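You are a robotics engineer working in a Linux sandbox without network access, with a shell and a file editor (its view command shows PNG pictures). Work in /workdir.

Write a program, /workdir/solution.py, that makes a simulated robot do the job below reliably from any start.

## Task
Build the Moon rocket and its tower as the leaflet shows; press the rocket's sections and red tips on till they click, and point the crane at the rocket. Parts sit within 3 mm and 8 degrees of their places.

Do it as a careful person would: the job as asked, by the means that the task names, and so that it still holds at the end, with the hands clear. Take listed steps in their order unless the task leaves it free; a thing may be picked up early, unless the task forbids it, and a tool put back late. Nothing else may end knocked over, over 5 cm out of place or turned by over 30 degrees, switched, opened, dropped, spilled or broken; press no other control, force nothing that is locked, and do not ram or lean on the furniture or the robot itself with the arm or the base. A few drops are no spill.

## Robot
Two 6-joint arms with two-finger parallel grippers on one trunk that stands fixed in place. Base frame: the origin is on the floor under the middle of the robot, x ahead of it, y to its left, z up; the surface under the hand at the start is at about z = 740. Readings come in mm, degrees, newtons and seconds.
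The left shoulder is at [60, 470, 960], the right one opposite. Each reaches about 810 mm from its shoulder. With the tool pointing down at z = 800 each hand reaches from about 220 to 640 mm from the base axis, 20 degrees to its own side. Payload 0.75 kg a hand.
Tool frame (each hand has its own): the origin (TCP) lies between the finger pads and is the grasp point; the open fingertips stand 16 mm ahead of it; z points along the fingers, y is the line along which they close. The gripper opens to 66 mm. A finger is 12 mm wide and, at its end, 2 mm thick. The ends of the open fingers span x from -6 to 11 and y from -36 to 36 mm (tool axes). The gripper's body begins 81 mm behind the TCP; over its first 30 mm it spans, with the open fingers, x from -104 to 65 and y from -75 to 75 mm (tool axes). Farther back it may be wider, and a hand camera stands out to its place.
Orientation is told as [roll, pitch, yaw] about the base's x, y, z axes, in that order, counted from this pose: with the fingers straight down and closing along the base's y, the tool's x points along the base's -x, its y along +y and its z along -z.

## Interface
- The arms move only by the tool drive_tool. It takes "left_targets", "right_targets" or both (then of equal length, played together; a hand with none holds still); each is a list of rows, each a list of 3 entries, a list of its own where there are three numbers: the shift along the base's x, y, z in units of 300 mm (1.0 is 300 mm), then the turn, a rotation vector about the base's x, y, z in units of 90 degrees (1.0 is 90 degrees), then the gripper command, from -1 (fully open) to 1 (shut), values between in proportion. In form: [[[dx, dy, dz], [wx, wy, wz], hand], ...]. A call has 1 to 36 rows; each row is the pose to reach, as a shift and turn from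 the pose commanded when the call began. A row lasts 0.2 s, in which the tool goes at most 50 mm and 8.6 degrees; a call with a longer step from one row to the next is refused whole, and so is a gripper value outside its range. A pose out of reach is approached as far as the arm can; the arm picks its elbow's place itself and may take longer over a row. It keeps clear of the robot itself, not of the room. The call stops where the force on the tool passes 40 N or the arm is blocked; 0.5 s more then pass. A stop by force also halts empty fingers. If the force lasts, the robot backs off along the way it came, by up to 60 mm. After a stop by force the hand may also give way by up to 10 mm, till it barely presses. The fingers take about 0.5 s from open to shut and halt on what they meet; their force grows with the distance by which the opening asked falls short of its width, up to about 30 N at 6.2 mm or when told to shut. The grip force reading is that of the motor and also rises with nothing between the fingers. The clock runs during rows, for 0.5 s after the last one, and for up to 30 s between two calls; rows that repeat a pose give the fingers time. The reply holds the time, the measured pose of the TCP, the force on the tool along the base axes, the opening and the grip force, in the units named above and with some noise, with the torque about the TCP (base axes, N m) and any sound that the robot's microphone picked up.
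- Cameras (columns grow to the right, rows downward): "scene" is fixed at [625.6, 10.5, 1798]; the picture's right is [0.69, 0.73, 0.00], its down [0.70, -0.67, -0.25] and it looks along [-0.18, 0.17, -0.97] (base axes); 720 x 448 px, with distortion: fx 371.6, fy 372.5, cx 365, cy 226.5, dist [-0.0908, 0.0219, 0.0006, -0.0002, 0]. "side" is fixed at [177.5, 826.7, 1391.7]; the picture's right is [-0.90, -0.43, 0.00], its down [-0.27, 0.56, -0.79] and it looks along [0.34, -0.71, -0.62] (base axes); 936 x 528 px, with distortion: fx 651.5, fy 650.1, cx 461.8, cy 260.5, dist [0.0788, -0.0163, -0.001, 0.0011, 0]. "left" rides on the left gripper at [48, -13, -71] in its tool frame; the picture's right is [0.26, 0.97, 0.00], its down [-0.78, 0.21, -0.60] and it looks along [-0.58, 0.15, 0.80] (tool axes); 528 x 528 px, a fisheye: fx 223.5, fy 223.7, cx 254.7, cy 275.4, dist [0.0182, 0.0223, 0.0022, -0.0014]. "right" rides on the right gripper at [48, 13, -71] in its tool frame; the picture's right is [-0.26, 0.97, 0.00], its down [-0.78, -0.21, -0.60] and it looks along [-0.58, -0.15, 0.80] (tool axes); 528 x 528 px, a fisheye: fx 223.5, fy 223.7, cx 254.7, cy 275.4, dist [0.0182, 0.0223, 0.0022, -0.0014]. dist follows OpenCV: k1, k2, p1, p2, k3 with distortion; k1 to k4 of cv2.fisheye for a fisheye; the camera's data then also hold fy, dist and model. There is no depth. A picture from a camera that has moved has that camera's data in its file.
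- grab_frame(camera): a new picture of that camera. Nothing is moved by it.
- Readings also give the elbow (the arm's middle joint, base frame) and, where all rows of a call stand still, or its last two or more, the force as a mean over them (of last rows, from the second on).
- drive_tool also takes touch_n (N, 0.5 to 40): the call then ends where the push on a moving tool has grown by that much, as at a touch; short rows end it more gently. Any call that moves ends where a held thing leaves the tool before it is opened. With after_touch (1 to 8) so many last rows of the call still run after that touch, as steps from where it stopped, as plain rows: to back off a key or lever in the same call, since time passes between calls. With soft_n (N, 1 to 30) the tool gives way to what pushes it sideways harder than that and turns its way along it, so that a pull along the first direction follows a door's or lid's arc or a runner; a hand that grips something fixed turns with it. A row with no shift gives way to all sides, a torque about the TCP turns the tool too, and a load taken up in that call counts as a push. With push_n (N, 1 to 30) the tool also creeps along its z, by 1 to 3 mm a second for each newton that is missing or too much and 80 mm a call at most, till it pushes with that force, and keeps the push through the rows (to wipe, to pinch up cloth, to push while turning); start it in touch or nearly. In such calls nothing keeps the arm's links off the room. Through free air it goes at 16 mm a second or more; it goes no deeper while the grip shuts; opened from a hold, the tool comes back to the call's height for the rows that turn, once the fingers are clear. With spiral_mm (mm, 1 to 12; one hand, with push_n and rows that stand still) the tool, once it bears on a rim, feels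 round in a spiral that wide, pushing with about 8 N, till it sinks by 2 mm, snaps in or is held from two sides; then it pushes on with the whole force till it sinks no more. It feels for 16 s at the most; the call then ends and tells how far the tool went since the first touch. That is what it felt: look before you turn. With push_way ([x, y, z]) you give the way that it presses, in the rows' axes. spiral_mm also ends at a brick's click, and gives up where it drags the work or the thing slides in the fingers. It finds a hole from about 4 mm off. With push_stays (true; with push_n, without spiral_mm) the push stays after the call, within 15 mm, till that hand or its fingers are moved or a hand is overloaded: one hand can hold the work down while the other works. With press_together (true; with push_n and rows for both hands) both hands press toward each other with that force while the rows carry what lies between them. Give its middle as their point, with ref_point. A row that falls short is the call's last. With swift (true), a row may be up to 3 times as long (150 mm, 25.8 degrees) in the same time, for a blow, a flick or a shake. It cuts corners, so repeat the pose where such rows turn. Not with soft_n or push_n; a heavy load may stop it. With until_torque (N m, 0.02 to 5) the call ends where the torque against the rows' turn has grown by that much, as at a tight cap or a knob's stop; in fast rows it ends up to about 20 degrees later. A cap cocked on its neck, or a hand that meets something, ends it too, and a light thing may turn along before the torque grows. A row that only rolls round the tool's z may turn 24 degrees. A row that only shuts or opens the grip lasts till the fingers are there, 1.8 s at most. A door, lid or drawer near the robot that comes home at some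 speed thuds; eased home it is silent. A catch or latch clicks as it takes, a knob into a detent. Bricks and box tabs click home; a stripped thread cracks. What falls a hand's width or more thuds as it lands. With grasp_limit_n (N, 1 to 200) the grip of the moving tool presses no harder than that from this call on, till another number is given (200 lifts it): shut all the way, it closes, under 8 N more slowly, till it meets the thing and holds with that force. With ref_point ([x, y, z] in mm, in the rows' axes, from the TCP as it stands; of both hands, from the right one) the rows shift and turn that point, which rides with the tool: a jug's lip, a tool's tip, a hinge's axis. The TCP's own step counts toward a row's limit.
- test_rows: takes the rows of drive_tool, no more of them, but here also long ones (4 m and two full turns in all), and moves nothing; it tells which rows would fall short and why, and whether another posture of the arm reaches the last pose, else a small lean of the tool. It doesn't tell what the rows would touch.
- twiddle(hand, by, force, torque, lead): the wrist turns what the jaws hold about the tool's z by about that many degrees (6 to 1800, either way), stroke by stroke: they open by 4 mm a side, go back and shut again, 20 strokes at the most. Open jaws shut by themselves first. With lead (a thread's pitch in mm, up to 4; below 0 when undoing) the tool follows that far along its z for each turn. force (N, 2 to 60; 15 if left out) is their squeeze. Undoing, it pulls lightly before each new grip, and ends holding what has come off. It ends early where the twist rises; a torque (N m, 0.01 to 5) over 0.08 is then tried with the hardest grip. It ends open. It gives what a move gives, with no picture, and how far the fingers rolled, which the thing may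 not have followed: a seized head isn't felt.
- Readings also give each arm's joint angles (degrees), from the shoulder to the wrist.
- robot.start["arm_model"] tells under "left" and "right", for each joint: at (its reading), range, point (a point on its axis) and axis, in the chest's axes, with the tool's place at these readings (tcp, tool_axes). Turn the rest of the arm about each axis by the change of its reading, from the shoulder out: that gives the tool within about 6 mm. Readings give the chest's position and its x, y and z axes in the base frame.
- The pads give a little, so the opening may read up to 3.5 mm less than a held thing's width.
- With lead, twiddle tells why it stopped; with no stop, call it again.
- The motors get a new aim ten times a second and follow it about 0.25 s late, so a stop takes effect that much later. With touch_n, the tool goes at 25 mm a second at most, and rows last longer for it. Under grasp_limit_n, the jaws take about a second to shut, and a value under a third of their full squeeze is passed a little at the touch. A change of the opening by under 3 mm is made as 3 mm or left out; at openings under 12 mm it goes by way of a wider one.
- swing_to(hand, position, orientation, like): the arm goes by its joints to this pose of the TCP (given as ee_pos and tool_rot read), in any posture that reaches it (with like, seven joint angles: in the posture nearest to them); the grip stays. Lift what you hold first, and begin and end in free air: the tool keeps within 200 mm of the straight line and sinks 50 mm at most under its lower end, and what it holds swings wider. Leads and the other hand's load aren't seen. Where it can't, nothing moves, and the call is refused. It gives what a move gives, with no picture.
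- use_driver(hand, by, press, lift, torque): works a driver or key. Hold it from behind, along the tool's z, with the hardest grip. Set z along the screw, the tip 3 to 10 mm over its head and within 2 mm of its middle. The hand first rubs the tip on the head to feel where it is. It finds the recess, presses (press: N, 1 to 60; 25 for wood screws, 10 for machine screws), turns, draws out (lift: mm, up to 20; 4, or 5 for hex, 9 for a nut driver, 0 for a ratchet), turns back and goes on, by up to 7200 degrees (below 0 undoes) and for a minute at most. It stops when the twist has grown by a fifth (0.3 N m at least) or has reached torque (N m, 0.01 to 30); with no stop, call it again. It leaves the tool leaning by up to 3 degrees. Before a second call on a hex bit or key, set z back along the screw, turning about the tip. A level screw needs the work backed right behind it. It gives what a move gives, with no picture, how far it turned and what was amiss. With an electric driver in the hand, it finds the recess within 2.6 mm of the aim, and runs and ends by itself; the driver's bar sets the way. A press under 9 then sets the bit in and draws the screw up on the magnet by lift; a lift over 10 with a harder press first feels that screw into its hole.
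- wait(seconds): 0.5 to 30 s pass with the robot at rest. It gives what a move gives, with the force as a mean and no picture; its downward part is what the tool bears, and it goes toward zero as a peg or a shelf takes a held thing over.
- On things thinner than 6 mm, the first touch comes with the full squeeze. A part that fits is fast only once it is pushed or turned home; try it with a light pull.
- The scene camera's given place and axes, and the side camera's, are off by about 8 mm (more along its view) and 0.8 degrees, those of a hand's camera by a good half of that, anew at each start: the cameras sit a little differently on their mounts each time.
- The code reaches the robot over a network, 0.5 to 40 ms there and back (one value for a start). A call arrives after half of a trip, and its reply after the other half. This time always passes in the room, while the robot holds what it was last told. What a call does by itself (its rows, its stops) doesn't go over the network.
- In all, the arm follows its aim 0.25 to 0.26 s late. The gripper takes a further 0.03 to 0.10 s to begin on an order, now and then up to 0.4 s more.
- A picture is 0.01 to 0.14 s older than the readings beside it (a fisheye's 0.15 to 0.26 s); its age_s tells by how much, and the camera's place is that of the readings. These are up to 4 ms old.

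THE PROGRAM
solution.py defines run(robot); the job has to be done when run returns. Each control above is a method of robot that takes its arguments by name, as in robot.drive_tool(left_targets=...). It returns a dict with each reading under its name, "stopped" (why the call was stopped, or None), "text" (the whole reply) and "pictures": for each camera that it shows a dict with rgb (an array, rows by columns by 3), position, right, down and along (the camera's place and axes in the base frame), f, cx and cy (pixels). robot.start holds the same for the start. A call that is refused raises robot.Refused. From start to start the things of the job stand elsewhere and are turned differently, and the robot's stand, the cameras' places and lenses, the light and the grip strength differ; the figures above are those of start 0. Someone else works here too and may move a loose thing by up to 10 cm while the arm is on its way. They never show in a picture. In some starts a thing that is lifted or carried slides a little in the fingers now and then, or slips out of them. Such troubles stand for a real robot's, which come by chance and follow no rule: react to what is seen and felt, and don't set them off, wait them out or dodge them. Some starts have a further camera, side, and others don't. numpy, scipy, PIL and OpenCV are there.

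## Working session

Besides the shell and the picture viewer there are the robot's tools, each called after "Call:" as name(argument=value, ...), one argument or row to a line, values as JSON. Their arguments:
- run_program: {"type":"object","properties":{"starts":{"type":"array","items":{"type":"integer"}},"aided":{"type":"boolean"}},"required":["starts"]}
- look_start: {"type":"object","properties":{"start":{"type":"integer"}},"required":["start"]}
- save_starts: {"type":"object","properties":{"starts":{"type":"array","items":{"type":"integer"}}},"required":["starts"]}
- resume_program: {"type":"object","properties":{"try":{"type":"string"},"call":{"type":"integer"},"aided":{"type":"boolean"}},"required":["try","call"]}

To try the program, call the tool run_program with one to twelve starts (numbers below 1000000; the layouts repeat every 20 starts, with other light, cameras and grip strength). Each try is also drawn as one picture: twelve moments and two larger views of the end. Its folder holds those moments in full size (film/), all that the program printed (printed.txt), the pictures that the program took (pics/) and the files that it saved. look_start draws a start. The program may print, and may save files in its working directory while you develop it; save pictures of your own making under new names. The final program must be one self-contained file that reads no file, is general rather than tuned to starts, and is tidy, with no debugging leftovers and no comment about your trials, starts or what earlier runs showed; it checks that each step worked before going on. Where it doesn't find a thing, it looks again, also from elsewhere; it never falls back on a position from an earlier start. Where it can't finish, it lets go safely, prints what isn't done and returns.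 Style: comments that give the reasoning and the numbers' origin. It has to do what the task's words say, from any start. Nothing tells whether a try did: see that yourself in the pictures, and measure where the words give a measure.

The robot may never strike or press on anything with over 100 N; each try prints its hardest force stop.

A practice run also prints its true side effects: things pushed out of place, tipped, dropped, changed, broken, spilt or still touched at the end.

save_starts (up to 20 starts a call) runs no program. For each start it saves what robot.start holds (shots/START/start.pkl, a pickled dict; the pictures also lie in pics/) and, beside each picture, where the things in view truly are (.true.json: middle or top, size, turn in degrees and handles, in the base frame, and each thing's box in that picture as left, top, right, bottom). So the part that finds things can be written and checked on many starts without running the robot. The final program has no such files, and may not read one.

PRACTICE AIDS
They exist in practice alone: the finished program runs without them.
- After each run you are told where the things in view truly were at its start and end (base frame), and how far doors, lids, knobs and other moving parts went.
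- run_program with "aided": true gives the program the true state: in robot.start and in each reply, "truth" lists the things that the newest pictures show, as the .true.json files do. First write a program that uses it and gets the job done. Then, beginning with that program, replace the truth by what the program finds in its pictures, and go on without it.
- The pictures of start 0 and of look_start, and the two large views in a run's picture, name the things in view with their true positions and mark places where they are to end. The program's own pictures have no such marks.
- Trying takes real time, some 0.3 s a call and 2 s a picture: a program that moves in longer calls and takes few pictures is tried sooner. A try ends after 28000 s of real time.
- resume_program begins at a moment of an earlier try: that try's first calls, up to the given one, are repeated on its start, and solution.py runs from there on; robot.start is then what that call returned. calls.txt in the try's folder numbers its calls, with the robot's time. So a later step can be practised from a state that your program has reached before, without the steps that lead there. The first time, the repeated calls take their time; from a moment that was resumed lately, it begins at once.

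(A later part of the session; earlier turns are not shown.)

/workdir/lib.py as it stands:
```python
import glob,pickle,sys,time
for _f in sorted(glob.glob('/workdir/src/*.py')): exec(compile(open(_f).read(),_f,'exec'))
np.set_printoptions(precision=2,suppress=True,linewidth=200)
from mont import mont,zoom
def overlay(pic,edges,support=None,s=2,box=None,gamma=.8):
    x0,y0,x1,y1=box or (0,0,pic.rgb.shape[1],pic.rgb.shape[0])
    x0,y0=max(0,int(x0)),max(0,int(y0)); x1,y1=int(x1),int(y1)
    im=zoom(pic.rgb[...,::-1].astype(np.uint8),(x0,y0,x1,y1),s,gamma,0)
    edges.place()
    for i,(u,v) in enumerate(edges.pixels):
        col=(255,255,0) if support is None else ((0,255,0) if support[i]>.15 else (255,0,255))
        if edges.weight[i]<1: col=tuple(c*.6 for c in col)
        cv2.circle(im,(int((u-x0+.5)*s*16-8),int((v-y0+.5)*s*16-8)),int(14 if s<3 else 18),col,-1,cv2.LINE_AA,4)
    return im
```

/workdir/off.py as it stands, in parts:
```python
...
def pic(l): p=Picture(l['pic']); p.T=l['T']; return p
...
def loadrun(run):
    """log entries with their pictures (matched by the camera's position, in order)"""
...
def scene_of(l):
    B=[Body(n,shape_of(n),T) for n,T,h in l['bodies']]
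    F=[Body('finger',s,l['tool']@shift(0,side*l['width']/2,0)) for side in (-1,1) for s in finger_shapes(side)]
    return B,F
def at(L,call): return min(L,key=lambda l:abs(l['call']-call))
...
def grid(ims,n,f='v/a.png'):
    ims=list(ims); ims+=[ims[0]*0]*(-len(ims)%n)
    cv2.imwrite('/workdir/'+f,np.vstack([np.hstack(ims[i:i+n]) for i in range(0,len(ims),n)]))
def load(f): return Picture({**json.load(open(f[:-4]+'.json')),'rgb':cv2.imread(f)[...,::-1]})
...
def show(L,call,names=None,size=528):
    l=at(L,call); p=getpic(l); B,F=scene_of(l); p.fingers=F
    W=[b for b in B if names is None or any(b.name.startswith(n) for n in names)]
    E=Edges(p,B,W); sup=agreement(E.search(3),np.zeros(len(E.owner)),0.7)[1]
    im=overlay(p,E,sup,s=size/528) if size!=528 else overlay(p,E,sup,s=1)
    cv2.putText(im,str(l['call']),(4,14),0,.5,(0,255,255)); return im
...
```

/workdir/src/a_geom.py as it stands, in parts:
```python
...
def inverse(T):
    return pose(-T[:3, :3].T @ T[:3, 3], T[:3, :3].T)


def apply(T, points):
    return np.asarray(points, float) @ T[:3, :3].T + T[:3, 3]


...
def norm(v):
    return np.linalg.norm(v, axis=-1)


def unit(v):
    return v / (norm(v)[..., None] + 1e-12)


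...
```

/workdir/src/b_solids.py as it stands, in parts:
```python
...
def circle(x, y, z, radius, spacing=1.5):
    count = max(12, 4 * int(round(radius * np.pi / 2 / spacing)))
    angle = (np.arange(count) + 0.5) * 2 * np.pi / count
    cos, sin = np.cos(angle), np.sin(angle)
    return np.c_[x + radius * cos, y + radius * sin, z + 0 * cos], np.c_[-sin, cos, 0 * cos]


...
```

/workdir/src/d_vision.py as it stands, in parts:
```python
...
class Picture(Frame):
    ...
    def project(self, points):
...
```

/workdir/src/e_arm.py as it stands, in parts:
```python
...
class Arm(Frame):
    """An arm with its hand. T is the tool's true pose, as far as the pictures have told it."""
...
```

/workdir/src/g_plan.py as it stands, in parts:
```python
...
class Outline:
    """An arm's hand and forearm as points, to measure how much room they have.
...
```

Call:
run_program(
  starts=[21,22,25,23],
)

```text
start 21: the program ran to its end; ended at 1313 s after 703 calls; force stops 0; side effects: none; picture: runs/016_start21/film.png
truly, at the start (base frame, mm): launch pad middle [413.0, 32.0, 758.0], turned 175.0 degrees; tail section middle [392.0, 398.0, 765.0], turned -87.0 degrees; red tail fin middle [284.0, 382.0, 761.0], turned -87.0 degrees; red tail fin middle [289.0, 287.0, 761.0], turned -87.0 degrees; red tail fin middle [326.0, 384.0, 761.0], turned -87.0 degrees; red tail fin middle [331.0, 289.0, 761.0], turned -87.0 degrees; strap-on booster middle [490.0, 328.0, 797.0], turned -87.0 degrees; tower section middle [499.0, -239.0, 800.0], turned -94.0 degrees; strap-on booster middle [493.0, 268.0, 797.0], turned -87.0 degrees; tower section middle [495.0, -299.0, 800.0], turned -94.0 degrees; yellow crane middle [390.0, -240.0, 759.0],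 turned -50.0 degrees; first stage middle [484.0, 403.0, 788.0], turned -87.0 degrees; black interstage ring middle [318.0, -149.0, 756.0], turned -94.0 degrees; second stage middle [502.0, -162.0, 776.0], turned -94.0 degrees; third stage middle [410.0, -148.0, 767.0], turned -94.0 degrees; silver capsule middle [313.0, -223.0, 761.0], turned -94.0 degrees
truly, at the end (base frame, mm): launch pad middle [413.0, 32.0, 758.0], turned 175.0 degrees; tail section middle [372.0, 35.0, 783.0], turned -140.0 degrees; red tail fin middle [399.0, 4.0, 779.0], turned -50.0 degrees; red tail fin middle [341.0, 9.0, 779.0], turned -139.0 degrees; red tail fin middle [346.0, 67.0, 779.0], turned 130.0 degrees; red tail fin middle [404.0, 62.0, 779.0], turned 41.0 degrees; strap-on booster middle [328.0, 39.0, 815.0], turned -77.0 degrees; tower section middle [487.0, 26.0, 918.0], turned -93.0 degrees; strap-on booster middle [417.0, 32.0, 815.0], turned -73.0 degrees; tower section middle [487.0, 26.0, 818.0], turned -94.0 degrees; yellow crane middle [463.0, 28.0, 977.0], turned 177.0 degrees; first stage middle [372.0, 35.0, 842.0], turned -120.0 degrees; black interstage ring middle [372.0, 35.0, 890.0], turned -60.0 degrees; second stage middle [372.0, 35.0, 926.0], turned -9.0 degrees; third stage middle [372.0, 35.0, 973.0], turned -39.0 degrees; silver capsule middle [372.0, 35.0, 1006.0], turned 137.0 degrees
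Trying again: the tip isn't where it was.
Trying again: the capsule isn't home.
The rocket and its tower are built.

start 22: the program ran to its end; ended at 1039 s after 577 calls; force stops 0; side effects: rk escape is still touched; picture: runs/016_start22/film.png
truly, at the start (base frame, mm): launch pad middle [420.0, 47.0, 758.0], turned 136.0 degrees; tail section middle [390.0, 395.0, 765.0], turned -93.0 degrees; red tail fin middle [282.0, 389.0, 761.0], turned -93.0 degrees; red tail fin middle [277.0, 294.0, 761.0], turned -93.0 degrees; red tail fin middle [324.0, 387.0, 761.0], turned -93.0 degrees; red tail fin middle [319.0, 292.0, 761.0], turned -93.0 degrees; strap-on booster middle [482.0, 316.0, 797.0], turned -93.0 degrees; tower section middle [485.0, -230.0, 800.0], turned -90.0 degrees; strap-on booster middle [479.0, 256.0, 797.0], turned -93.0 degrees; tower section middle [485.0, -290.0, 800.0], turned -90.0 degrees; yellow crane middle [395.0, -282.0, 759.0], turned -38.0 degrees; first stage middle [482.0, 391.0, 788.0], turned -93.0 degrees; black interstage ring middle [298.0, -153.0, 756.0], turned -90.0 degrees; second stage middle [482.0, -153.0, 776.0], turned -90.0 degrees; third stage middle [390.0, -145.0, 767.0], turned -90.0 degrees; silver capsule middle [298.0, -227.0, 761.0], turned -90.0 degrees
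truly, at the end (base frame, mm): launch pad middle [420.0, 47.0, 758.0], turned 136.0 degrees; tail section middle [391.0, 75.0, 783.0], turned -89.0 degrees; red tail fin middle [350.0, 74.0, 779.0], turned -178.0 degrees; red tail fin middle [393.0, 34.0, 779.0], turned -88.0 degrees; red tail fin middle [390.0, 116.0, 779.0], turned 93.0 degrees; red tail fin middle [432.0, 76.0, 779.0], turned 3.0 degrees; strap-on booster middle [423.0, 44.0, 815.0], turned -111.0 degrees; tower section middle [473.0, -6.0, 818.0], turned -134.0 degrees; strap-on booster middle [359.0, 106.0, 815.0], turned -112.0 degrees; tower section middle [473.0, -6.0, 918.0], turned 46.0 degrees; yellow crane middle [455.0, 11.0, 977.0], turned 136.0 degrees; first stage middle [306.0, 19.0, 778.0], turned -139.0 degrees; black interstage ring middle [274.0, 51.0, 793.0], turned -137.0 degrees; second stage middle [250.0, 76.0, 804.0], turned -26.0 degrees; third stage middle [219.0, 107.0, 819.0], turned 19.0 degrees; silver capsule middle [197.0, 129.0, 829.0], turned 29.0 degrees
The rocket and its tower are built.

start 25: the program ran to its end; ended at 1191 s after 667 calls; force stops 0; side effects: none; picture: runs/016_start25/film.png
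truly, at the start (base frame, mm): launch pad middle [413.0, -48.0, 758.0], turned -120.0 degrees; tail section middle [435.0, 301.0, 765.0], turned -88.0 degrees; red tail fin middle [328.0, 286.0, 761.0], turned -88.0 degrees; red tail fin middle [331.0, 191.0, 761.0], turned -88.0 degrees; red tail fin middle [370.0, 287.0, 761.0], turned -88.0 degrees; red tail fin middle [373.0, 193.0, 761.0], turned -88.0 degrees; strap-on booster middle [533.0, 230.0, 797.0], turned -88.0 degrees; tower section middle [535.0, -330.0, 800.0], turned -90.0 degrees; strap-on booster middle [535.0, 170.0, 797.0], turned -88.0 degrees; tower section middle [535.0, -390.0, 800.0], turned -90.0 degrees; yellow crane middle [435.0, -353.0, 759.0], turned -90.0 degrees; first stage middle [527.0, 304.0, 788.0], turned -88.0 degrees; black interstage ring middle [348.0, -253.0, 756.0], turned -90.0 degrees; second stage middle [532.0, -253.0, 776.0], turned -90.0 degrees; third stage middle [440.0, -245.0, 767.0], turned -90.0 degrees; silver capsule middle [348.0, -327.0, 761.0], turned -90.0 degrees
truly, at the end (base frame, mm): launch pad middle [412.0, -47.0, 758.0], turned -120.0 degrees; tail section middle [392.0, -82.0, 783.0], turned -165.0 degrees; red tail fin middle [432.0, -72.0, 779.0], turned 15.0 degrees; red tail fin middle [352.0, -92.0, 779.0], turned -166.0 degrees; red tail fin middle [382.0, -42.0, 779.0], turned 104.0 degrees; red tail fin middle [402.0, -122.0, 779.0], turned -75.0 degrees; strap-on booster middle [370.0, -120.0, 815.0], turned -119.0 degrees; tower section middle [535.0, -330.0, 800.0], turned -90.0 degrees; strap-on booster middle [415.0, -44.0, 815.0], turned -128.0 degrees; tower section middle [543.0, -386.0, 800.0], turned -87.0 degrees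; yellow crane middle [435.0, -353.0, 759.0], turned -90.0 degrees; first stage middle [392.0, -83.0, 840.0], turned -32.0 degrees; black interstage ring middle [392.0, -83.0, 889.0], turned -86.0 degrees; second stage middle [392.0, -83.0, 925.0], turned -92.0 degrees; third stage middle [392.0, -83.0, 972.0], turned -67.0 degrees; silver capsule middle [392.0, -83.0, 1004.0], turned 0.0 degrees
Trying again: there is no room on the way.
Trying again: there is no room on the way.
Trying again: there is no room on the way.
Trying again: there is no room on the way.
Trying again: there is no room on the way.
Trying again: there is no room on the way.
Trying again: there is no room on the way.
Giving up: there is no room on the way.
Not done: lower tower section, upper tower section, crane

start 23: the program ran to its end; ended at 1403 s after 589 calls; force stops 0; side effects: none; picture: runs/016_start23/film.png
truly, at the start (base frame, mm): launch pad middle [405.0, -68.0, 758.0], turned 90.0 degrees; tail section middle [389.0, 308.0, 765.0], turned -91.0 degrees; red tail fin middle [281.0, 300.0, 761.0], turned -91.0 degrees; red tail fin middle [279.0, 205.0, 761.0], turned -91.0 degrees; red tail fin middle [323.0, 299.0, 761.0], turned -91.0 degrees; red tail fin middle [321.0, 204.0, 761.0], turned -91.0 degrees; strap-on booster middle [482.0, 231.0, 797.0], turned -91.0 degrees; tower section middle [485.0, -330.0, 800.0], turned -90.0 degrees; strap-on booster middle [481.0, 171.0, 797.0], turned -91.0 degrees; tower section middle [485.0, -390.0, 800.0], turned -90.0 degrees; yellow crane middle [395.0, -389.0, 759.0], turned -80.0 degrees; first stage middle [481.0, 306.0, 788.0], turned -91.0 degrees; black interstage ring middle [298.0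, -253.0, 756.0], turned -90.0 degrees; second stage middle [482.0, -253.0, 776.0], turned -90.0 degrees; third stage middle [390.0, -245.0, 767.0], turned -90.0 degrees; silver capsule middle [298.0, -327.0, 761.0], turned -90.0 degrees
truly, at the end (base frame, mm): launch pad middle [405.0, -67.0, 758.0], turned 90.0 degrees; tail section middle [405.0, -28.0, 783.0], turned -45.0 degrees; red tail fin middle [434.0, 2.0, 779.0], turned 46.0 degrees; red tail fin middle [435.0, -56.0, 779.0], turned -44.0 degrees; red tail fin middle [376.0, 2.0, 779.0], turned 135.0 degrees; red tail fin middle [377.0, -57.0, 779.0], turned -134.0 degrees; strap-on booster middle [405.0, 17.0, 815.0], turned -132.0 degrees; tower section middle [485.0, -330.0, 800.0], turned -90.0 degrees; strap-on booster middle [484.0, 160.0, 797.0], turned -110.0 degrees; tower section middle [485.0, -390.0, 800.0], turned -90.0 degrees; yellow crane middle [395.0, -389.0, 759.0], turned -80.0 degrees; first stage middle [405.0, -28.0, 841.0], turned -82.0 degrees; black interstage ring middle [298.0, -253.0, 756.0], turned -90.0 degrees; second stage middle [482.0, -253.0, 776.0], turned -90.0 degrees; third stage middle [390.0, -245.0, 767.0], turned -90.0 degrees; silver capsule middle [298.0, -327.0, 761.0], turned -90.0 degrees
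Trying again: the fin isn't where it was.
Trying again: something near the fin has been moved.
Trying again: the fin isn't where it was.
Trying again: something near the fin has been moved.
Trying again: the booster can't be brought to its place by either hand.
Trying again: something near the booster has been moved.
Trying again: something near the booster has been moved.
Trying again: there is no room on the way.
Trying again: there is no room on the way.
Trying again: there is no room on the way.
Trying again: there is no room on the way.
Giving up: there is no room on the way.
Not done: booster, red tip, red tip, black ring, second stage, third stage, capsule, escape tower, lower tower section, upper tower section, crane
```

```bash
cd /workdir && for s in 21 22 25 23; do echo == $s; grep -E "TAKE|MISHAP|FIND|real|RELOC|SEARCH|PUSH_ON|PUT_AWAY|!!" runs/016_start$s/log.txt | grep -v snap | tail -n +23 | sed 's/grip \[[^]]*\]//; s/  */ /g' | cut -c1-150 | head -60; done
```

```text
== 21
 34 88 TAKE tail [399. 397. 744.] lean 0 left tilt 0 to tail section
 60 154 TAKE fin [294. 286. 744.] lean 0 left tilt 0 to fin
 85 193 TAKE fin [336. 287. 744.] lean 1 left tilt 0 to fin
 111 237 TAKE fin [330. 391. 744.] lean 1 left tilt 0 to fin
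 138 281 TAKE fin [287. 389. 744.] lean 2 left tilt 0 to fin
 164 322 TAKE first [489. 400. 744.] lean 0 left tilt 12 to first stage
 186 359 TAKE booster [492. 328. 744.] lean 0 left tilt 0 to booster
 211 400 TAKE booster [494. 267. 744.] lean 0 left tilt 12 to booster
 233 433 TAKE tip [401. 308. 758.] lean 102 left tilt 62 to red tip
 236 MISHAP the tip isn't where it was
 236 445 SEARCH
 FIND tip 0.87 [448. 260. 759.] yaw -104 lean 105 views 4 cpu 1.0
 245 468 TAKE tip [448. 260. 759.] lean 105 left tilt 75 to red tip
 270 514 TAKE tip [400. 264. 744.] lean 0 left tilt 12 to red tip
 294 558 PUSH_ON_SHOULDER
 305 !! ['stopped in row 6 (left hand): the held thing left the tool; the commanded pose is now the measured one']
 308 579 RELOCATE
 FIND green tray 0.68 [395. 339. 740.] yaw 3 lean 0 views 3 cpu 0.7
 314 595 TAKE ring [ 322. -149. 744.] lean 0 left tilt 34 to black ring
 345 644 PUSH_ON_SHOULDER
 363 675 TAKE second [ 506. -163. 744.] lean 0 right tilt 24 to second stage
 387 717 TAKE third [ 415. -146. 744.] lean 0 right tilt 24 to third stage
 411 756 RELOCATE
 FIND blue tray 0.63 [ 408. -219. 740.] yaw 174 lean 0 views 3 cpu 1.1
 417 770 TAKE capsule [ 314. -220. 744.] lean 0 right tilt -34 to capsule
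 464 852 PUSH_ON_SHOULDER
 470 !! ['stopped in row 5 (right hand): the held thing left the tool; the commanded pose is now the measured one']
 474 MISHAP the capsule isn't home
 477 876 TAKE capsule [376. 36. 991.] lean 1 left tilt 24 to capsule
 506 925 TAKE escape [ 306. -278. 744.] lean 0 right tilt -34 to escape tower
 595 1096 TAKE tower [ 492. -307. 744.] lean 0 right tilt -43 to lower tower section
 617 1137 TAKE tower [ 500. -247. 744.] lean 0 right tilt -49 to upper tower section
 642 1179 RELOCATE
 FIND blue tray 0.71 [ 407. -221. 740.] yaw 175 lean 0 views 3 cpu 0.7
 648 1196 TAKE crane [ 376. -219. 744.] lean 0 right tilt 0 to [ 306. -147. 744.]
 667 1232 RELOCATE
 FIND blue tray 0.55 [ 404. -220. 740.] yaw -5 lean 0 views 3 cpu 0.9
 674 1255 TAKE crane [ 304. -146. 744.] lean 0 left tilt 43 to crane
real 1763 cpu 100
== 22
 34 87 TAKE tail [394. 394. 744.] lean 0 left tilt 0 to tail section
 60 154 TAKE fin [322. 288. 744.] lean 0 left tilt 0 to fin
 84 192 TAKE fin [279. 294. 744.] lean 1 left tilt 0 to fin
 115 238 TAKE fin [284. 388. 744.] lean 1 left tilt -12 to fin
 157 307 TAKE fin [327. 385. 744.] lean 2 left tilt -12 to fin
 184 352 TAKE first [487. 386. 744.] lean 0 left tilt 0 to first stage
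 208 393 TAKE booster [481. 257. 744.] lean 0 left tilt 0 to booster
 234 429 TAKE booster [482. 317. 744.] lean 0 left tilt 12 to booster
 258 465 TAKE tip [362. 320. 758.] lean 101 left tilt -62 to red tip
 281 508 TAKE tip [380. 261. 744.] lean 0 left tilt 12 to red tip
 305 550 PUSH_ON_SHOULDER
 318 568 TAKE ring [ 301. -153. 744.] lean 0 left tilt 34 to black ring
 344 612 TAKE second [ 482. -150. 744.] lean 0 right tilt 34 to second stage
 386 681 TAKE third [ 392. -143. 744.] lean 0 right tilt 43 to third stage
 411 728 TAKE capsule [ 300. -227. 744.] lean 0 right tilt 43 to capsule
 436 775 RELOCATE
 FIND blue tray 0.53 [ 394. -217. 740.] yaw -1 lean 0 views 3 cpu 1.0
 442 790 TAKE escape [ 298. -282. 744.] lean 0 right tilt 43 to escape tower
 467 838 TAKE tower [ 486. -232. 744.] lean 0 right tilt 34 to lower tower section
 495 884 TAKE tower [ 490. -289. 744.] lean 0 right tilt 34 to upper tower section
 524 937 TAKE crane [ 381. -262. 744.] lean 0 right tilt 0 to [ 296. -141. 744.]
 546 982 TAKE crane [ 300. -139. 744.] lean 0 left tilt 34 to crane
 567 !! ['heard: thud']
real 1340 cpu 85
== 25
 34 87 TAKE tail [431. 305. 744.] lean 0 left tilt 24 to tail section
 68 170 TAKE fin [366. 291. 744.] lean 0 left tilt 12 to fin
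 103 234 TAKE fin [332. 191. 744.] lean 0 right tilt 54 to fin
 135 300 TAKE fin [376. 198. 744.] lean 1 left tilt 34 to fin
 163 345 TAKE fin [329. 297. 744.] lean 1 left tilt 0 to [324. 39. 740.]
 187 391 TAKE fin [325. 38. 740.] lean 0 right tilt 12 to fin
 213 440 TAKE first [525. 309. 744.] lean 0 left tilt 34 to first stage
 234 478 TAKE booster [533. 176. 744.] lean 0 left tilt 24 to booster
 257 512 TAKE booster [532. 234. 744.] lean 0 left tilt 0 to [313. -10. 740.]
 277 552 TAKE booster [314. -10. 740.] lean 0 right tilt 0 to booster
 302 598 TAKE tip [441. 170. 744.] lean 0 left tilt 34 to red tip
 330 646 TAKE tip [436. 229. 744.] lean 0 left tilt 43 to red tip
 357 702 PUSH_ON_SHOULDER
 373 732 TAKE ring [ 348. -251. 744.] lean 0 right tilt 0 to black ring
 397 769 TAKE second [ 531. -249. 744.] lean 0 right tilt 0 to second stage
 423 809 RELOCATE
 FIND blue tray 0.31 [ 437. -316. 740.] yaw 177 lean 0 views 3 cpu 1.4
 429 823 TAKE third [ 440. -242. 744.] lean 0 right tilt 12 to third stage
 456 866 TAKE capsule [ 350. -325. 744.] lean 0 right tilt 12 to capsule
 485 912 TAKE escape [ 351. -384. 744.] lean 0 right tilt 12 to escape tower
 513 960 TAKE tower [ 537. -386. 744.] lean 0 right tilt 12 to [314. 37. 740.]
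 522 MISHAP there is no room on the way
 522 976 PUT_AWAY
 531 991 TAKE tower [ 536. -386. 744.] lean 0 right tilt 12 to [314. 37. 740.]
 540 MISHAP there is no room on the way
 540 1003 PUT_AWAY
 549 1017 TAKE tower [ 536. -386. 744.] lean 0 right tilt 12 to [314. 37. 740.]
 560 MISHAP there is no room on the way
 560 1031 PUT_AWAY
 570 1046 TAKE tower [ 537. -386. 744.] lean 0 right tilt 12 to [314. 37. 740.]
 579 MISHAP there is no room on the way
 579 1058 PUT_AWAY
 590 1076 TAKE tower [ 540. -385. 744.] lean 0 right tilt 12 to [314. 37. 740.]
 599 MISHAP there is no room on the way
 599 1088 PUT_AWAY
 611 1106 TAKE tower [ 541. -385. 744.] lean 0 right tilt 12 to [314. 37. 740.]
 621 MISHAP there is no room on the way
 621 1118 PUT_AWAY
 630 1133 TAKE tower [ 543. -385. 744.] lean 0 right tilt 12 to [314. 37. 740.]
 639 MISHAP there is no room on the way
 639 1144 PUT_AWAY
 648 1159 TAKE tower [ 544. -385. 744.] lean 0 right tilt 12 to [314. 36. 740.]
 657 MISHAP there is no room on the way
 657 1171 PUT_AWAY
real 1359 cpu 111
== 23
 34 88 SEARCH
 FIND first 0.58 [497. 296. 740.] yaw 4 lean 0 views 4 cpu 1.0
 FIND second 0.14 [223. 188. 775.] yaw -104 lean 101 views 4 cpu 1.4
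 FIND tower 0.32 [241. 240. 756.] yaw -25 lean 91 views 4 cpu 2.1
 FIND tower 0.31 [243. 344. 755.] yaw 7 lean 90 views 4 cpu 2.1
 FIND booster 0.28 [236. 259. 763.] yaw 106 lean 96 views 4 cpu 1.1
 FIND booster 0.22 [227. 254. 744.] yaw -77 lean 77 views 4 cpu 1.2
 FIND ring 0.61 [490. 298. 744.] yaw 1 lean 0 views 4 cpu 1.0
 FIND third 0.16 [236. 209. 744.] yaw -3 lean 0 views 4 cpu 1.6
 FIND crane 0.18 [230. 279. 744.] yaw -75 lean 0 views 4 cpu 2.5
 FIND tip 0.30 [236. 256. 758.] yaw -128 lean 97 views 4 cpu 1.5
 FIND tip 0.29 [240. 272. 758.] yaw -114 lean 98 views 4 cpu 1.6
 FIND fin 0.41 [256. 270. 748.] yaw 88 lean 91 views 4 cpu 2.2
 FIND capsule 0.62 [494. 220. 774.] yaw -11 lean 170 views 4 cpu 1.3
 FIND escape 0.13 [230. 301. 756.] yaw 56 lean 107 views 4 cpu 1.3
 FIND second 0.18 [401. 24. 760.] yaw 145 lean 82 views 3 cpu 0.9
 FIND tower 0.34 [239. 234. 764.] yaw -155 lean 96 views 3 cpu 1.5
 FIND tower 0.41 [245. 325. 741.] yaw -75 lean 73 views 3 cpu 1.5
 FIND booster 0.30 [241. 155. 752.] yaw 110 lean 85 views 3 cpu 1.1
 FIND booster 0.22 [239. 235. 744.] yaw 3 lean 0 views 3 cpu 1.0
 FIND third 0.22 [233. 195. 765.] yaw -91 lean 98 views 3 cpu 0.9
 FIND crane 0.16 [230. 276. 744.] yaw -78 lean 0 views 3 cpu 1.9
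 FIND tip 0.26 [238. 284. 757.] yaw -118 lean 96 views 3 cpu 1.2
 FIND tip 0.28 [236. 283. 759.] yaw -122 lean 102 views 3 cpu 1.1
 FIND fin 0.83 [282. 200. 744.] yaw -92 lean 0 views 3 cpu 0.6
 FIND escape 0.15 [235. 299. 756.] yaw -59 lean 110 views 3 cpu 0.9
 FIND second 0.31 [410. 22. 758.] yaw 141 lean 79 views 3 cpu 0.8
 FIND tower 0.30 [234. 236. 763.] yaw -157 lean 96 views 3 cpu 1.8
 FIND tower 0.33 [237. 244. 750.] yaw 46 lean 82 views 3 cpu 1.8
 FIND booster 0.66 [504. 191. 748.] yaw 49 lean 86 views 3 cpu 1.1
 FIND booster 0.28 [238. 265. 757.] yaw 8 lean 91 views 3 cpu 1.0
 FIND third 0.28 [239. 309. 763.] yaw -90 lean 95 views 3 cpu 1.2
 FIND crane 0.21 [238. 272. 744.] yaw 91 lean 0 views 3 cpu 1.8
 FIND tip 0.28 [239. 301. 756.] yaw 100 lean 94 views 3 cpu 1.2
 FIND tip 0.27 [240. 305. 758.] yaw 105 lean 99 views 3 cpu 1.2
 FIND escape 0.06 [216. 305. 751.] yaw 104 lean 91 views 3 cpu 0.9
 FIND second 0.24 [502. 196. 759.] yaw -105 lean 79 views 3 cpu 1.4
 FIND tower 0.23 [446. 209. 749.] yaw -125 lean 82 views 3 cpu 0.9
 FIND tower 0.20 [446. 209. 747.] yaw -160 lean 80 views 3 cpu 0.8
 FIND booster 0.57 [482. 167. 847.] yaw 171 lean 175 views 3 cpu 1.3
 FIND third 0.38 [626. 234. 757.] yaw 46 lean 88 views 3 cpu 1.3
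 FIND crane 0.18 [504. 262. 740.] yaw 76 lean 0 views 3 cpu 1.4
 FIND tip 0.94 [389. 168. 744.] yaw -2 lean 0 views 3 cpu 0.2
 FIND tip 0.66 [437. 214. 758.] yaw 94 lean 103 views 3 cpu 0.8
 FIND escape 0.28 [519. 322. 748.] yaw -46 lean 94 views 3 cpu 0.8
 FIND second 0.43 [521. 456. 760.] yaw 180 lean 82 views 3 cpu 1.0
 FIND tower 0.29 [243. 358. 852.] yaw -92 lean 172 views 3 cpu 1.1
 FIND tower 0.32 [242. 348. 853.] yaw -92 lean 178 views 3 cpu 1.0
 FIND third 0.22 [238. 317. 764.] yaw -103 lean 96 views 3 cpu 1.0
 FIND crane 0.22 [226. 341. 773.] yaw -63 lean 90 views 3 cpu 1.3
 FIND escape 0.13 [256. 354. 753.] yaw -14 lean 99 views 3 cpu 0.9
 FIND second 0.13 [224. 159. 810.] yaw 138 lean 167 views 3 cpu 1.0
 FIND tower 0.26 [235. 155. 752.] yaw 156 lean 86 views 3 cpu 0.9
 FIND tower 0.22 [235. 150. 757.] yaw -174 lean 91 views 3 cpu 0.9
 FIND third 0.11 [232. 149. 744.] yaw 9 lean 0 views 3 cpu 1.1
 FIND crane 0.15 [235. 196. 744.] yaw -79 lean 0 views 3 cpu 1.3
 FIND escape 0.21 [247. 169. 752.] yaw -26 lean 93 views 3 cpu 0.9
 FIND second 0.42 [484. 291. 809.] yaw -175 lean 166 views 3 cpu 1.3
 FIND tower 0.00 views 3 cpu 0.8
 FIND tower 0.00 views 3 cpu 0.8
```

```bash
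cd /workdir; sed -n '/^ 546 .*TAKE/,$p' runs/016_start22/log.txt | cut -c1-250 | tail -n +11; export OMP_NUM_THREADS=1; python - <<'E'
from off import *
L=loadrun('016_start22')
cs=[l['call'] for l in L if l['call']>552]; print(cs)
grid([show(L,c,['first','ring','second','third','capsule','escape','tower','crane']) for c in cs[-3:]],3)
E
```

```text
 557  1002   grip 0 -> 25.4 23.8 [-0.7  0.4 -1.3]
 558  1004   move [-2.   2.5 -5.3]  F [ 2.6 -6.9 -3.5]
 559  1004   look b 0.93/182 arm [-0. -0. -0.] | crane 0.80/209 [-1.3 -0.   0.1  0.3  0.1  0.1]  
 559  1004  MOUNT
 560  1011  travel left [ 483.  -10. 1025.] [ 3.2  3.8 -0.4] q [-50.  36.  49.   5.  60.  -8.] bias [-0.2  0.2 -0.3  0.1  0.3 -0. ]
 561  1011   look b 0.96/111 p 0.94/33 arm [-0.7 -0.1  0.2] | crane 0.83/213 [-0.3  0.1  0.4  0.  -0.4  0.1] | tower 0.83/195 [-0.   0.4  0.1  0.   0.   0. ] part [ 2.6  4.8 36.1 -0.1 -0.4  0.1] 
 562  1013   move [-0.6  1.  -2.9] part [-0.7  1.2 12.9  0.6  0.1  0.2] F [-2.8  4.3 -0.7]
 563  1013   look b 0.96/113 p 0.94/34 arm [ 0.2  0.3 -0. ] | crane 0.86/206 [ 0.2  0.1 -0.2 -0.1  0.1  0.1] | tower 0.92/120 [0.2 0.1 0.  0.  0.  0. ] part [-0.8  2.4 12.4  0.9  0.1 -0. ] 
 564  1014   move [ 0.2 -0.2 -0.7] part [ 0.2 -0.1 14.6  0.2 -0.1  0. ] F [-3.4  2.4 -2.4]
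 565  1016   move [-0.7 -0.1  1.8] part [-0.7 -0.1 10.6 -0.  -0.1 -0.1] F [ 6.5 -6.5  1.8]
 566  1017     pressing part [-2.6  1.4  6.3  0.3  0.4 -0.2] F [ 5.1 -5.2  1.2] w 25.4
 567         !! ['heard: thud']
 567  1019   pressed [4, 8] part [-3.1  1.8  6.1  0.4  0.5 -0.1] F [ 2.9 -2.4 -1.1]
 568  1021     pressing part [-5.4  3.5  1.   0.8  1.  -0.1] F [ 3.9 -3.3  1.8] w 25.4
 569  1022     pressing part [-6.1  5.1  0.7  1.1  1.1 -0.1] F [-0.9  1.5  3. ] w 25.4
 570  1024     pressing part [-7.   5.9  0.7  1.2  1.3 -0.2] F [-1.4  2.1  8. ] w 25.4
 571  1025     pressing part [-7.1  5.9  0.6  1.2  1.3 -0.2] F [ 1.2  0.2 13.2] w 25.4
 572  1027   pressed (5, 10, 16, 21) part [-7.2  6.   0.9  1.1  1.2 -0.2] F [ 1.9 -1.6  0.7]
 573  1028   grip 42.0 -> 42.4 0.1 [-0.6  0.6 -0.2]
 574  1030   move [-0.8  0.1  1.1]  F [-1.8  0.5  0.1]
 574  1030  CONFIRM
 575  1030   look b 0.98/113 p 0.96/58 arm [-0.3  0.2 -1. ] | crane 0.98/171 [-0.1 -0.1 -2.5  0.2  0.6 -0. ]  
 577  1039  travel left [ 280.  520. 1040.] [ 2.4 -0.2  1.1] q [ 12. -25. 118.   0.  87.  13.] bias [-0.1 -0.  -0.2 -0.   0.2 -0. ]
real 1340 cpu 85
[555, 559, 561, 563, 575]
```

View /workdir/v/a.png

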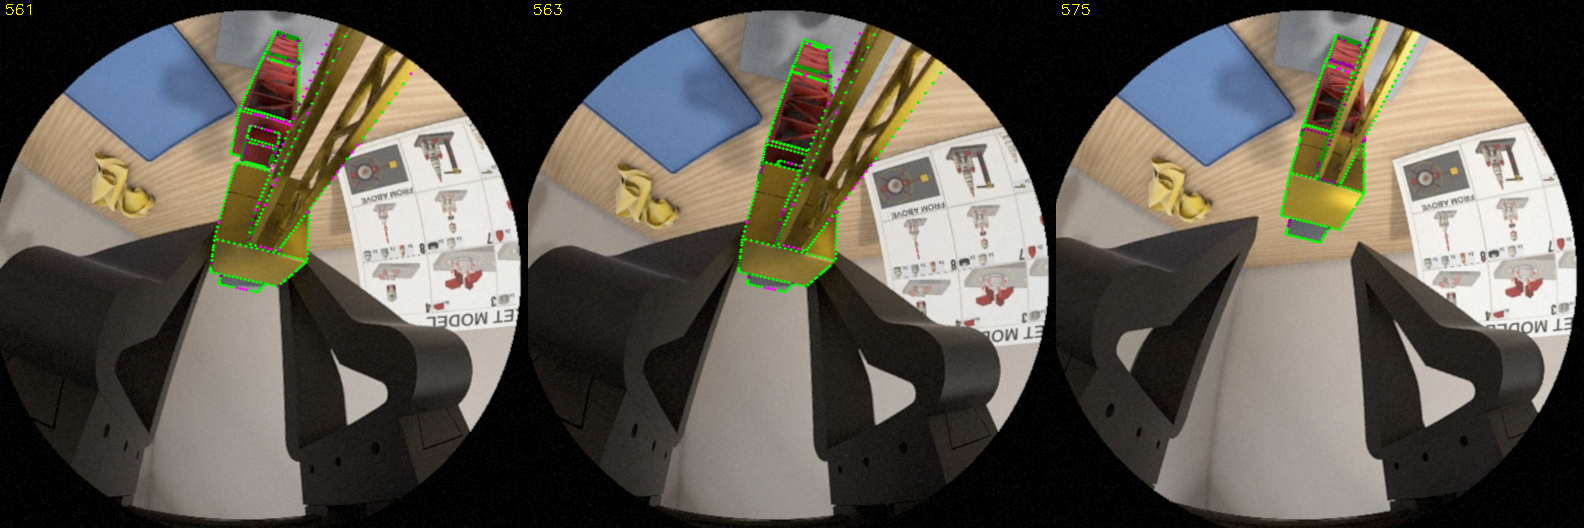

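```bash
cd /workdir && ls runs/016_start22/film runs/008_start2 | head -40; export OMP_NUM_THREADS=1; python - <<'E'
from off import *
L=loadrun('016_start22')
for c in (561,563):
    l=at(L,c); B,F=scene_of(l)
    e=[b for b in B if b.name=='escape'][0]
    print(c,[apply(inverse(l['tool'])@e.T,(0,0,z)).round() for z in (32.5,11,-10)])
L=pickle.load(open('runs/008_start2/log.pkl','rb')); print(len(L),L[0].keys(),[l['tag'] for l in L][:40])
E
```

```text
runs/008_start2:
calls.txt
film
film.png
log.pkl
pics
printed.txt
solution.py

runs/016_start22/film:
00_0s.png
01_39s.png
02_70s.png
03_144s.png
04_185s.png
05_262s.png
06_330s.png
07_452s.png
08_561s.png
09_780s.png
10_914s.png
11_1039s.png
561 [array([ 89.,  -2., -89.]), array([101.,  -2., -71.]), array([112.,  -2., -54.])]
563 [array([  77.,    3., -107.]), array([ 88.,   3., -89.]), array([100.,   2., -72.])]
164 dict_keys(['tag', 'pic', 'T', 'hand', 'mount', 'reply', 'tools', 'q', 'bodies']) ['cal', 'cal', 'cal', 'cal', 'cal', 'cal', 'cal', 'cal', 'pre_tail', 'pre2_tail', 'at_tail', 'held_tail', 'far_tail', 'under_tail', 'under2_tail', 'far2_tail', 'body0_tail', 'body', 'side_tail', 'body0_tail', 'body', 'pre_fin', 'pre2_fin', 'at_fin', 'held_fin', 'far_fin', 'under_fin', 'under2_fin', 'far2_fin', 'body0_fin', 'body', 'side_fin', 'body0_fin', 'body', 'pre_first', 'pre2_first', 'at_first', 'held_first', 'far_first', 'under_first']
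```

```bash
cd /workdir && export OMP_NUM_THREADS=1; python - <<'E'
from off import *
L=pickle.load(open('runs/008_start2/log.pkl','rb'))
st=pickle.load(open('shots/2/start.pkl','rb')); O={h:Outline(Arm(h,st)) for h in('left','right')}
rows=[]
for k,l in enumerate(L):
    other='left' if l['hand']=='right' else 'right'
    T=l['tools'][other] if isinstance(l['tools'],dict) else l['tools'][other=='right']
    e=apply(inverse(T),l['T'][:3,3]); p=pic(l); px=p.project(apply(T,[(0,0,-110)]))[0]
    if norm(e)<420 and norm(px-(255,275))<200: rows.append((k,l['tag'],other,e.round(),px.round()))
for r in rows[::2][:40]: print(*r)
E
```

```text
12 far_tail left [  7.   3. 212.] [257. 195.]
14 under2_tail left [-22. -44. 138.] [312. 214.]
16 body0_tail left [-70.   3. 268.] [256. 155.]
18 side_tail left [ -10. -161.   14.] [266. 322.]
20 body left [-277.   16.  -12.] [267. 230.]
26 under_fin left [  4.  -0. 136.] [256. 193.]
28 far2_fin left [  1.   0. 227.] [256. 186.]
30 body left [ -12. -273.  -20.] [263. 225.]
32 body0_fin left [ -15. -271.  -24.] [264. 222.]
38 far_first left [  5.  -2. 248.] [255. 195.]
40 under2_first left [-26. -44. 176.] [319. 215.]
42 body0_first left [-65.  -0. 284.] [255. 159.]
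44 side_first left [ -13. -167.   15.] [269. 322.]
46 body left [-279.   17.   -2.] [269. 237.]
52 under_booster left [ -1.  -1. 203.] [254. 190.]
54 far2_booster left [ -6.   4. 295.] [257. 187.]
56 body left [ -20. -278.   -1.] [266. 237.]
58 body0_booster left [ -24. -279.   -5.] [267. 235.]
64 far_tip left [ 14.  -7. 194.] [256. 197.]
66 under2_tip left [-19. -48. 120.] [312. 209.]
68 body0_tip left [-67.  -3. 256.] [256. 153.]
70 side_tip left [  -6. -160.   -4.] [261. 309.]
72 body left [-270.   11.  -31.] [266. 220.]
78 under_ring right [  0.   0. 127.] [256. 191.]
80 far2_ring right [ -3.  -2. 222.] [254. 187.]
82 body right [-13. 277. -27.] [244. 221.]
84 body0_ring right [-13. 275. -39.] [244. 215.]
90 far_second right [  1.   7. 216.] [256. 198.]
92 under2_second right [-25.  47. 144.] [198. 218.]
94 body0_second right [-65.   0. 264.] [254. 155.]
96 side_second right [-13. 165.  12.] [243. 318.]
98 body right [-278.  -15.  -35.] [243. 216.]
104 under_third right [ -2.   2. 135.] [253. 193.]
106 far2_third right [ -4.   2. 228.] [251. 190.]
108 body right [-14. 273. -41.] [246. 210.]
110 body0_third right [-18. 274. -44.] [242. 209.]
116 far_capsule right [ -1.   0. 196.] [256. 196.]
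118 under2_capsule right [-26.  46. 123.] [204. 214.]
120 body0_capsule right [-75.   0. 257.] [256. 152.]
122 side_capsule right [-13. 164.  -1.] [242. 310.]
```

```bash
cd /workdir && export OMP_NUM_THREADS=1; cat > hand.py <<'E'
from off import *
L=pickle.load(open('runs/008_start2/log.pkl','rb'))
st=pickle.load(open('shots/2/start.pkl','rb')); O={h:Outline(Arm(h,st)) for h in('left','right')}
def virt(k,W=750,H=620,f=620,c=(0,0,-110)):
    l=L[k]; other='left' if l['hand']=='right' else 'right'; T=l['tools'][other] if isinstance(l['tools'],dict) else l['tools'][other=='right']
    p=pic(l); eye=p.T[:3,3]; a=unit(apply(T,c)-eye); d=unit(T[:3,2]-a*(a@T[:3,2])); r=np.cross(d,a); R=np.c_[r,d,a]
    u,v=np.meshgrid(np.arange(W)-W/2,np.arange(H)-H/2); px=p.project(eye+np.stack([u,v,u*0+f],-1)@R.T).astype(np.float32)
    im=cv2.remap(p.rgb[...,::-1],px[...,0],px[...,1],cv2.INTER_CUBIC); im=(255*np.clip(im/200,0,1)**.45).astype(np.uint8)
    pr=lambda P:(lambda x:x[...,:2]/x[...,2:]*f+(W/2,H/2))((apply(T,P)-eye)@R)
    return im,pr,O[other]
ims=[]
for k in (30,82):
    im,pr,o=virt(k)
    for s in o.hand.solids if hasattr(o,'hand') else []:
        cv2.polylines(im,[cv2.convexHull(pr(s.corners).astype(np.int32))],True,(0,0,255),1)
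    for x in range(-120,101,20):
        cv2.putText(im,str(x),tuple((pr(np.array([x,0,25.]))-(10,0)).astype(int)),0,.35,(0,255,255))
        for z in range(-240,1,20): cv2.circle(im,tuple(pr(np.array([x,0,z*1.])).astype(int)),1,(0,255,0),-1)
    for z in range(-240,1,20): cv2.putText(im,str(-z),tuple(pr(np.array([115,0,z*1.])).astype(int)),0,.35,(0,255,255))
    ims.append(im)
grid(ims,2)
E
python hand.py
```

```text
(no output)
```

View /workdir/v/a.png

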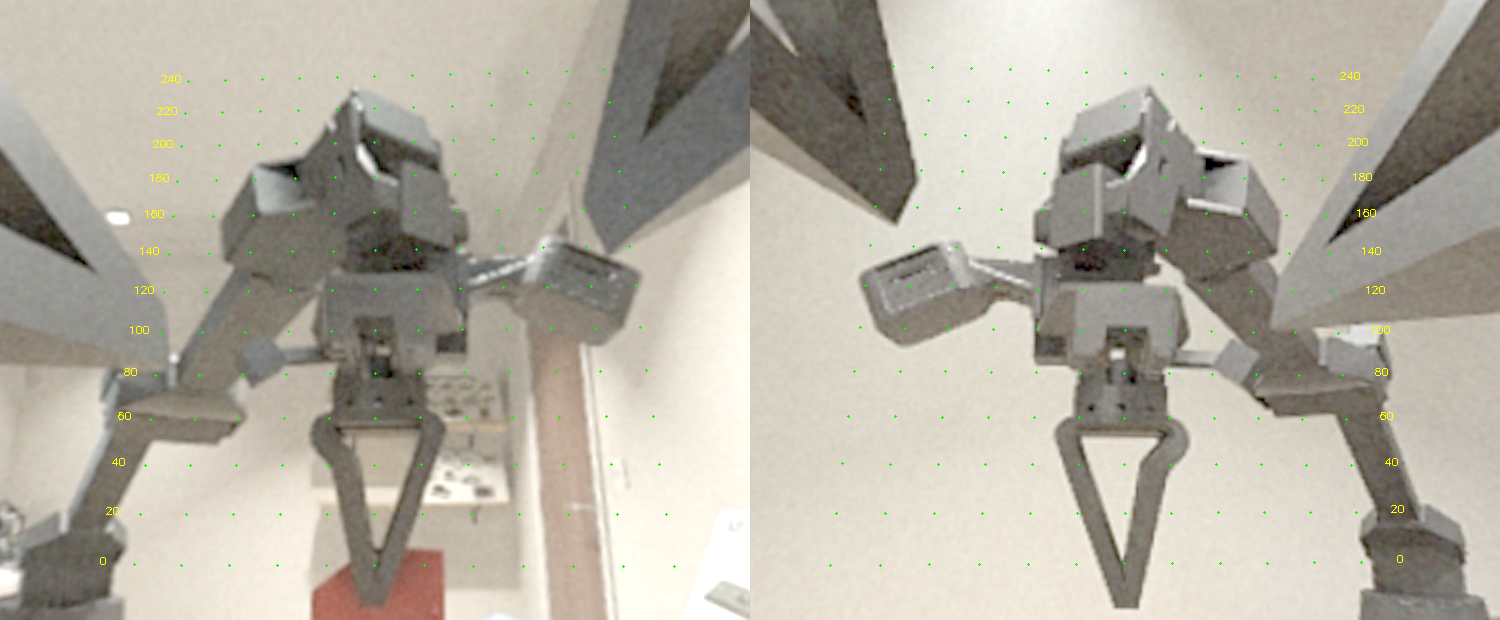

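```bash
cd /workdir; wc -l src/*.py; ls runs | tail -20
```

```text
   121 src/a_geom.py
   183 src/b_solids.py
   104 src/c_models.py
   237 src/d_vision.py
   191 src/e_arm.py
   124 src/f_rig.py
   267 src/g_plan.py
   171 src/h_find.py
    31 src/i_steps.py
   242 src/j_survey.py
   316 src/k_build.py
  1987 total
006_start2
007_start2
008_start2
009_start12
009_start2
010_start12
010_start2
011_start22
012_start0
012_start2
012_start5
013_start5
014_start5
015_start21
015_start22
015_start25
016_start21
016_start22
016_start23
016_start25
```

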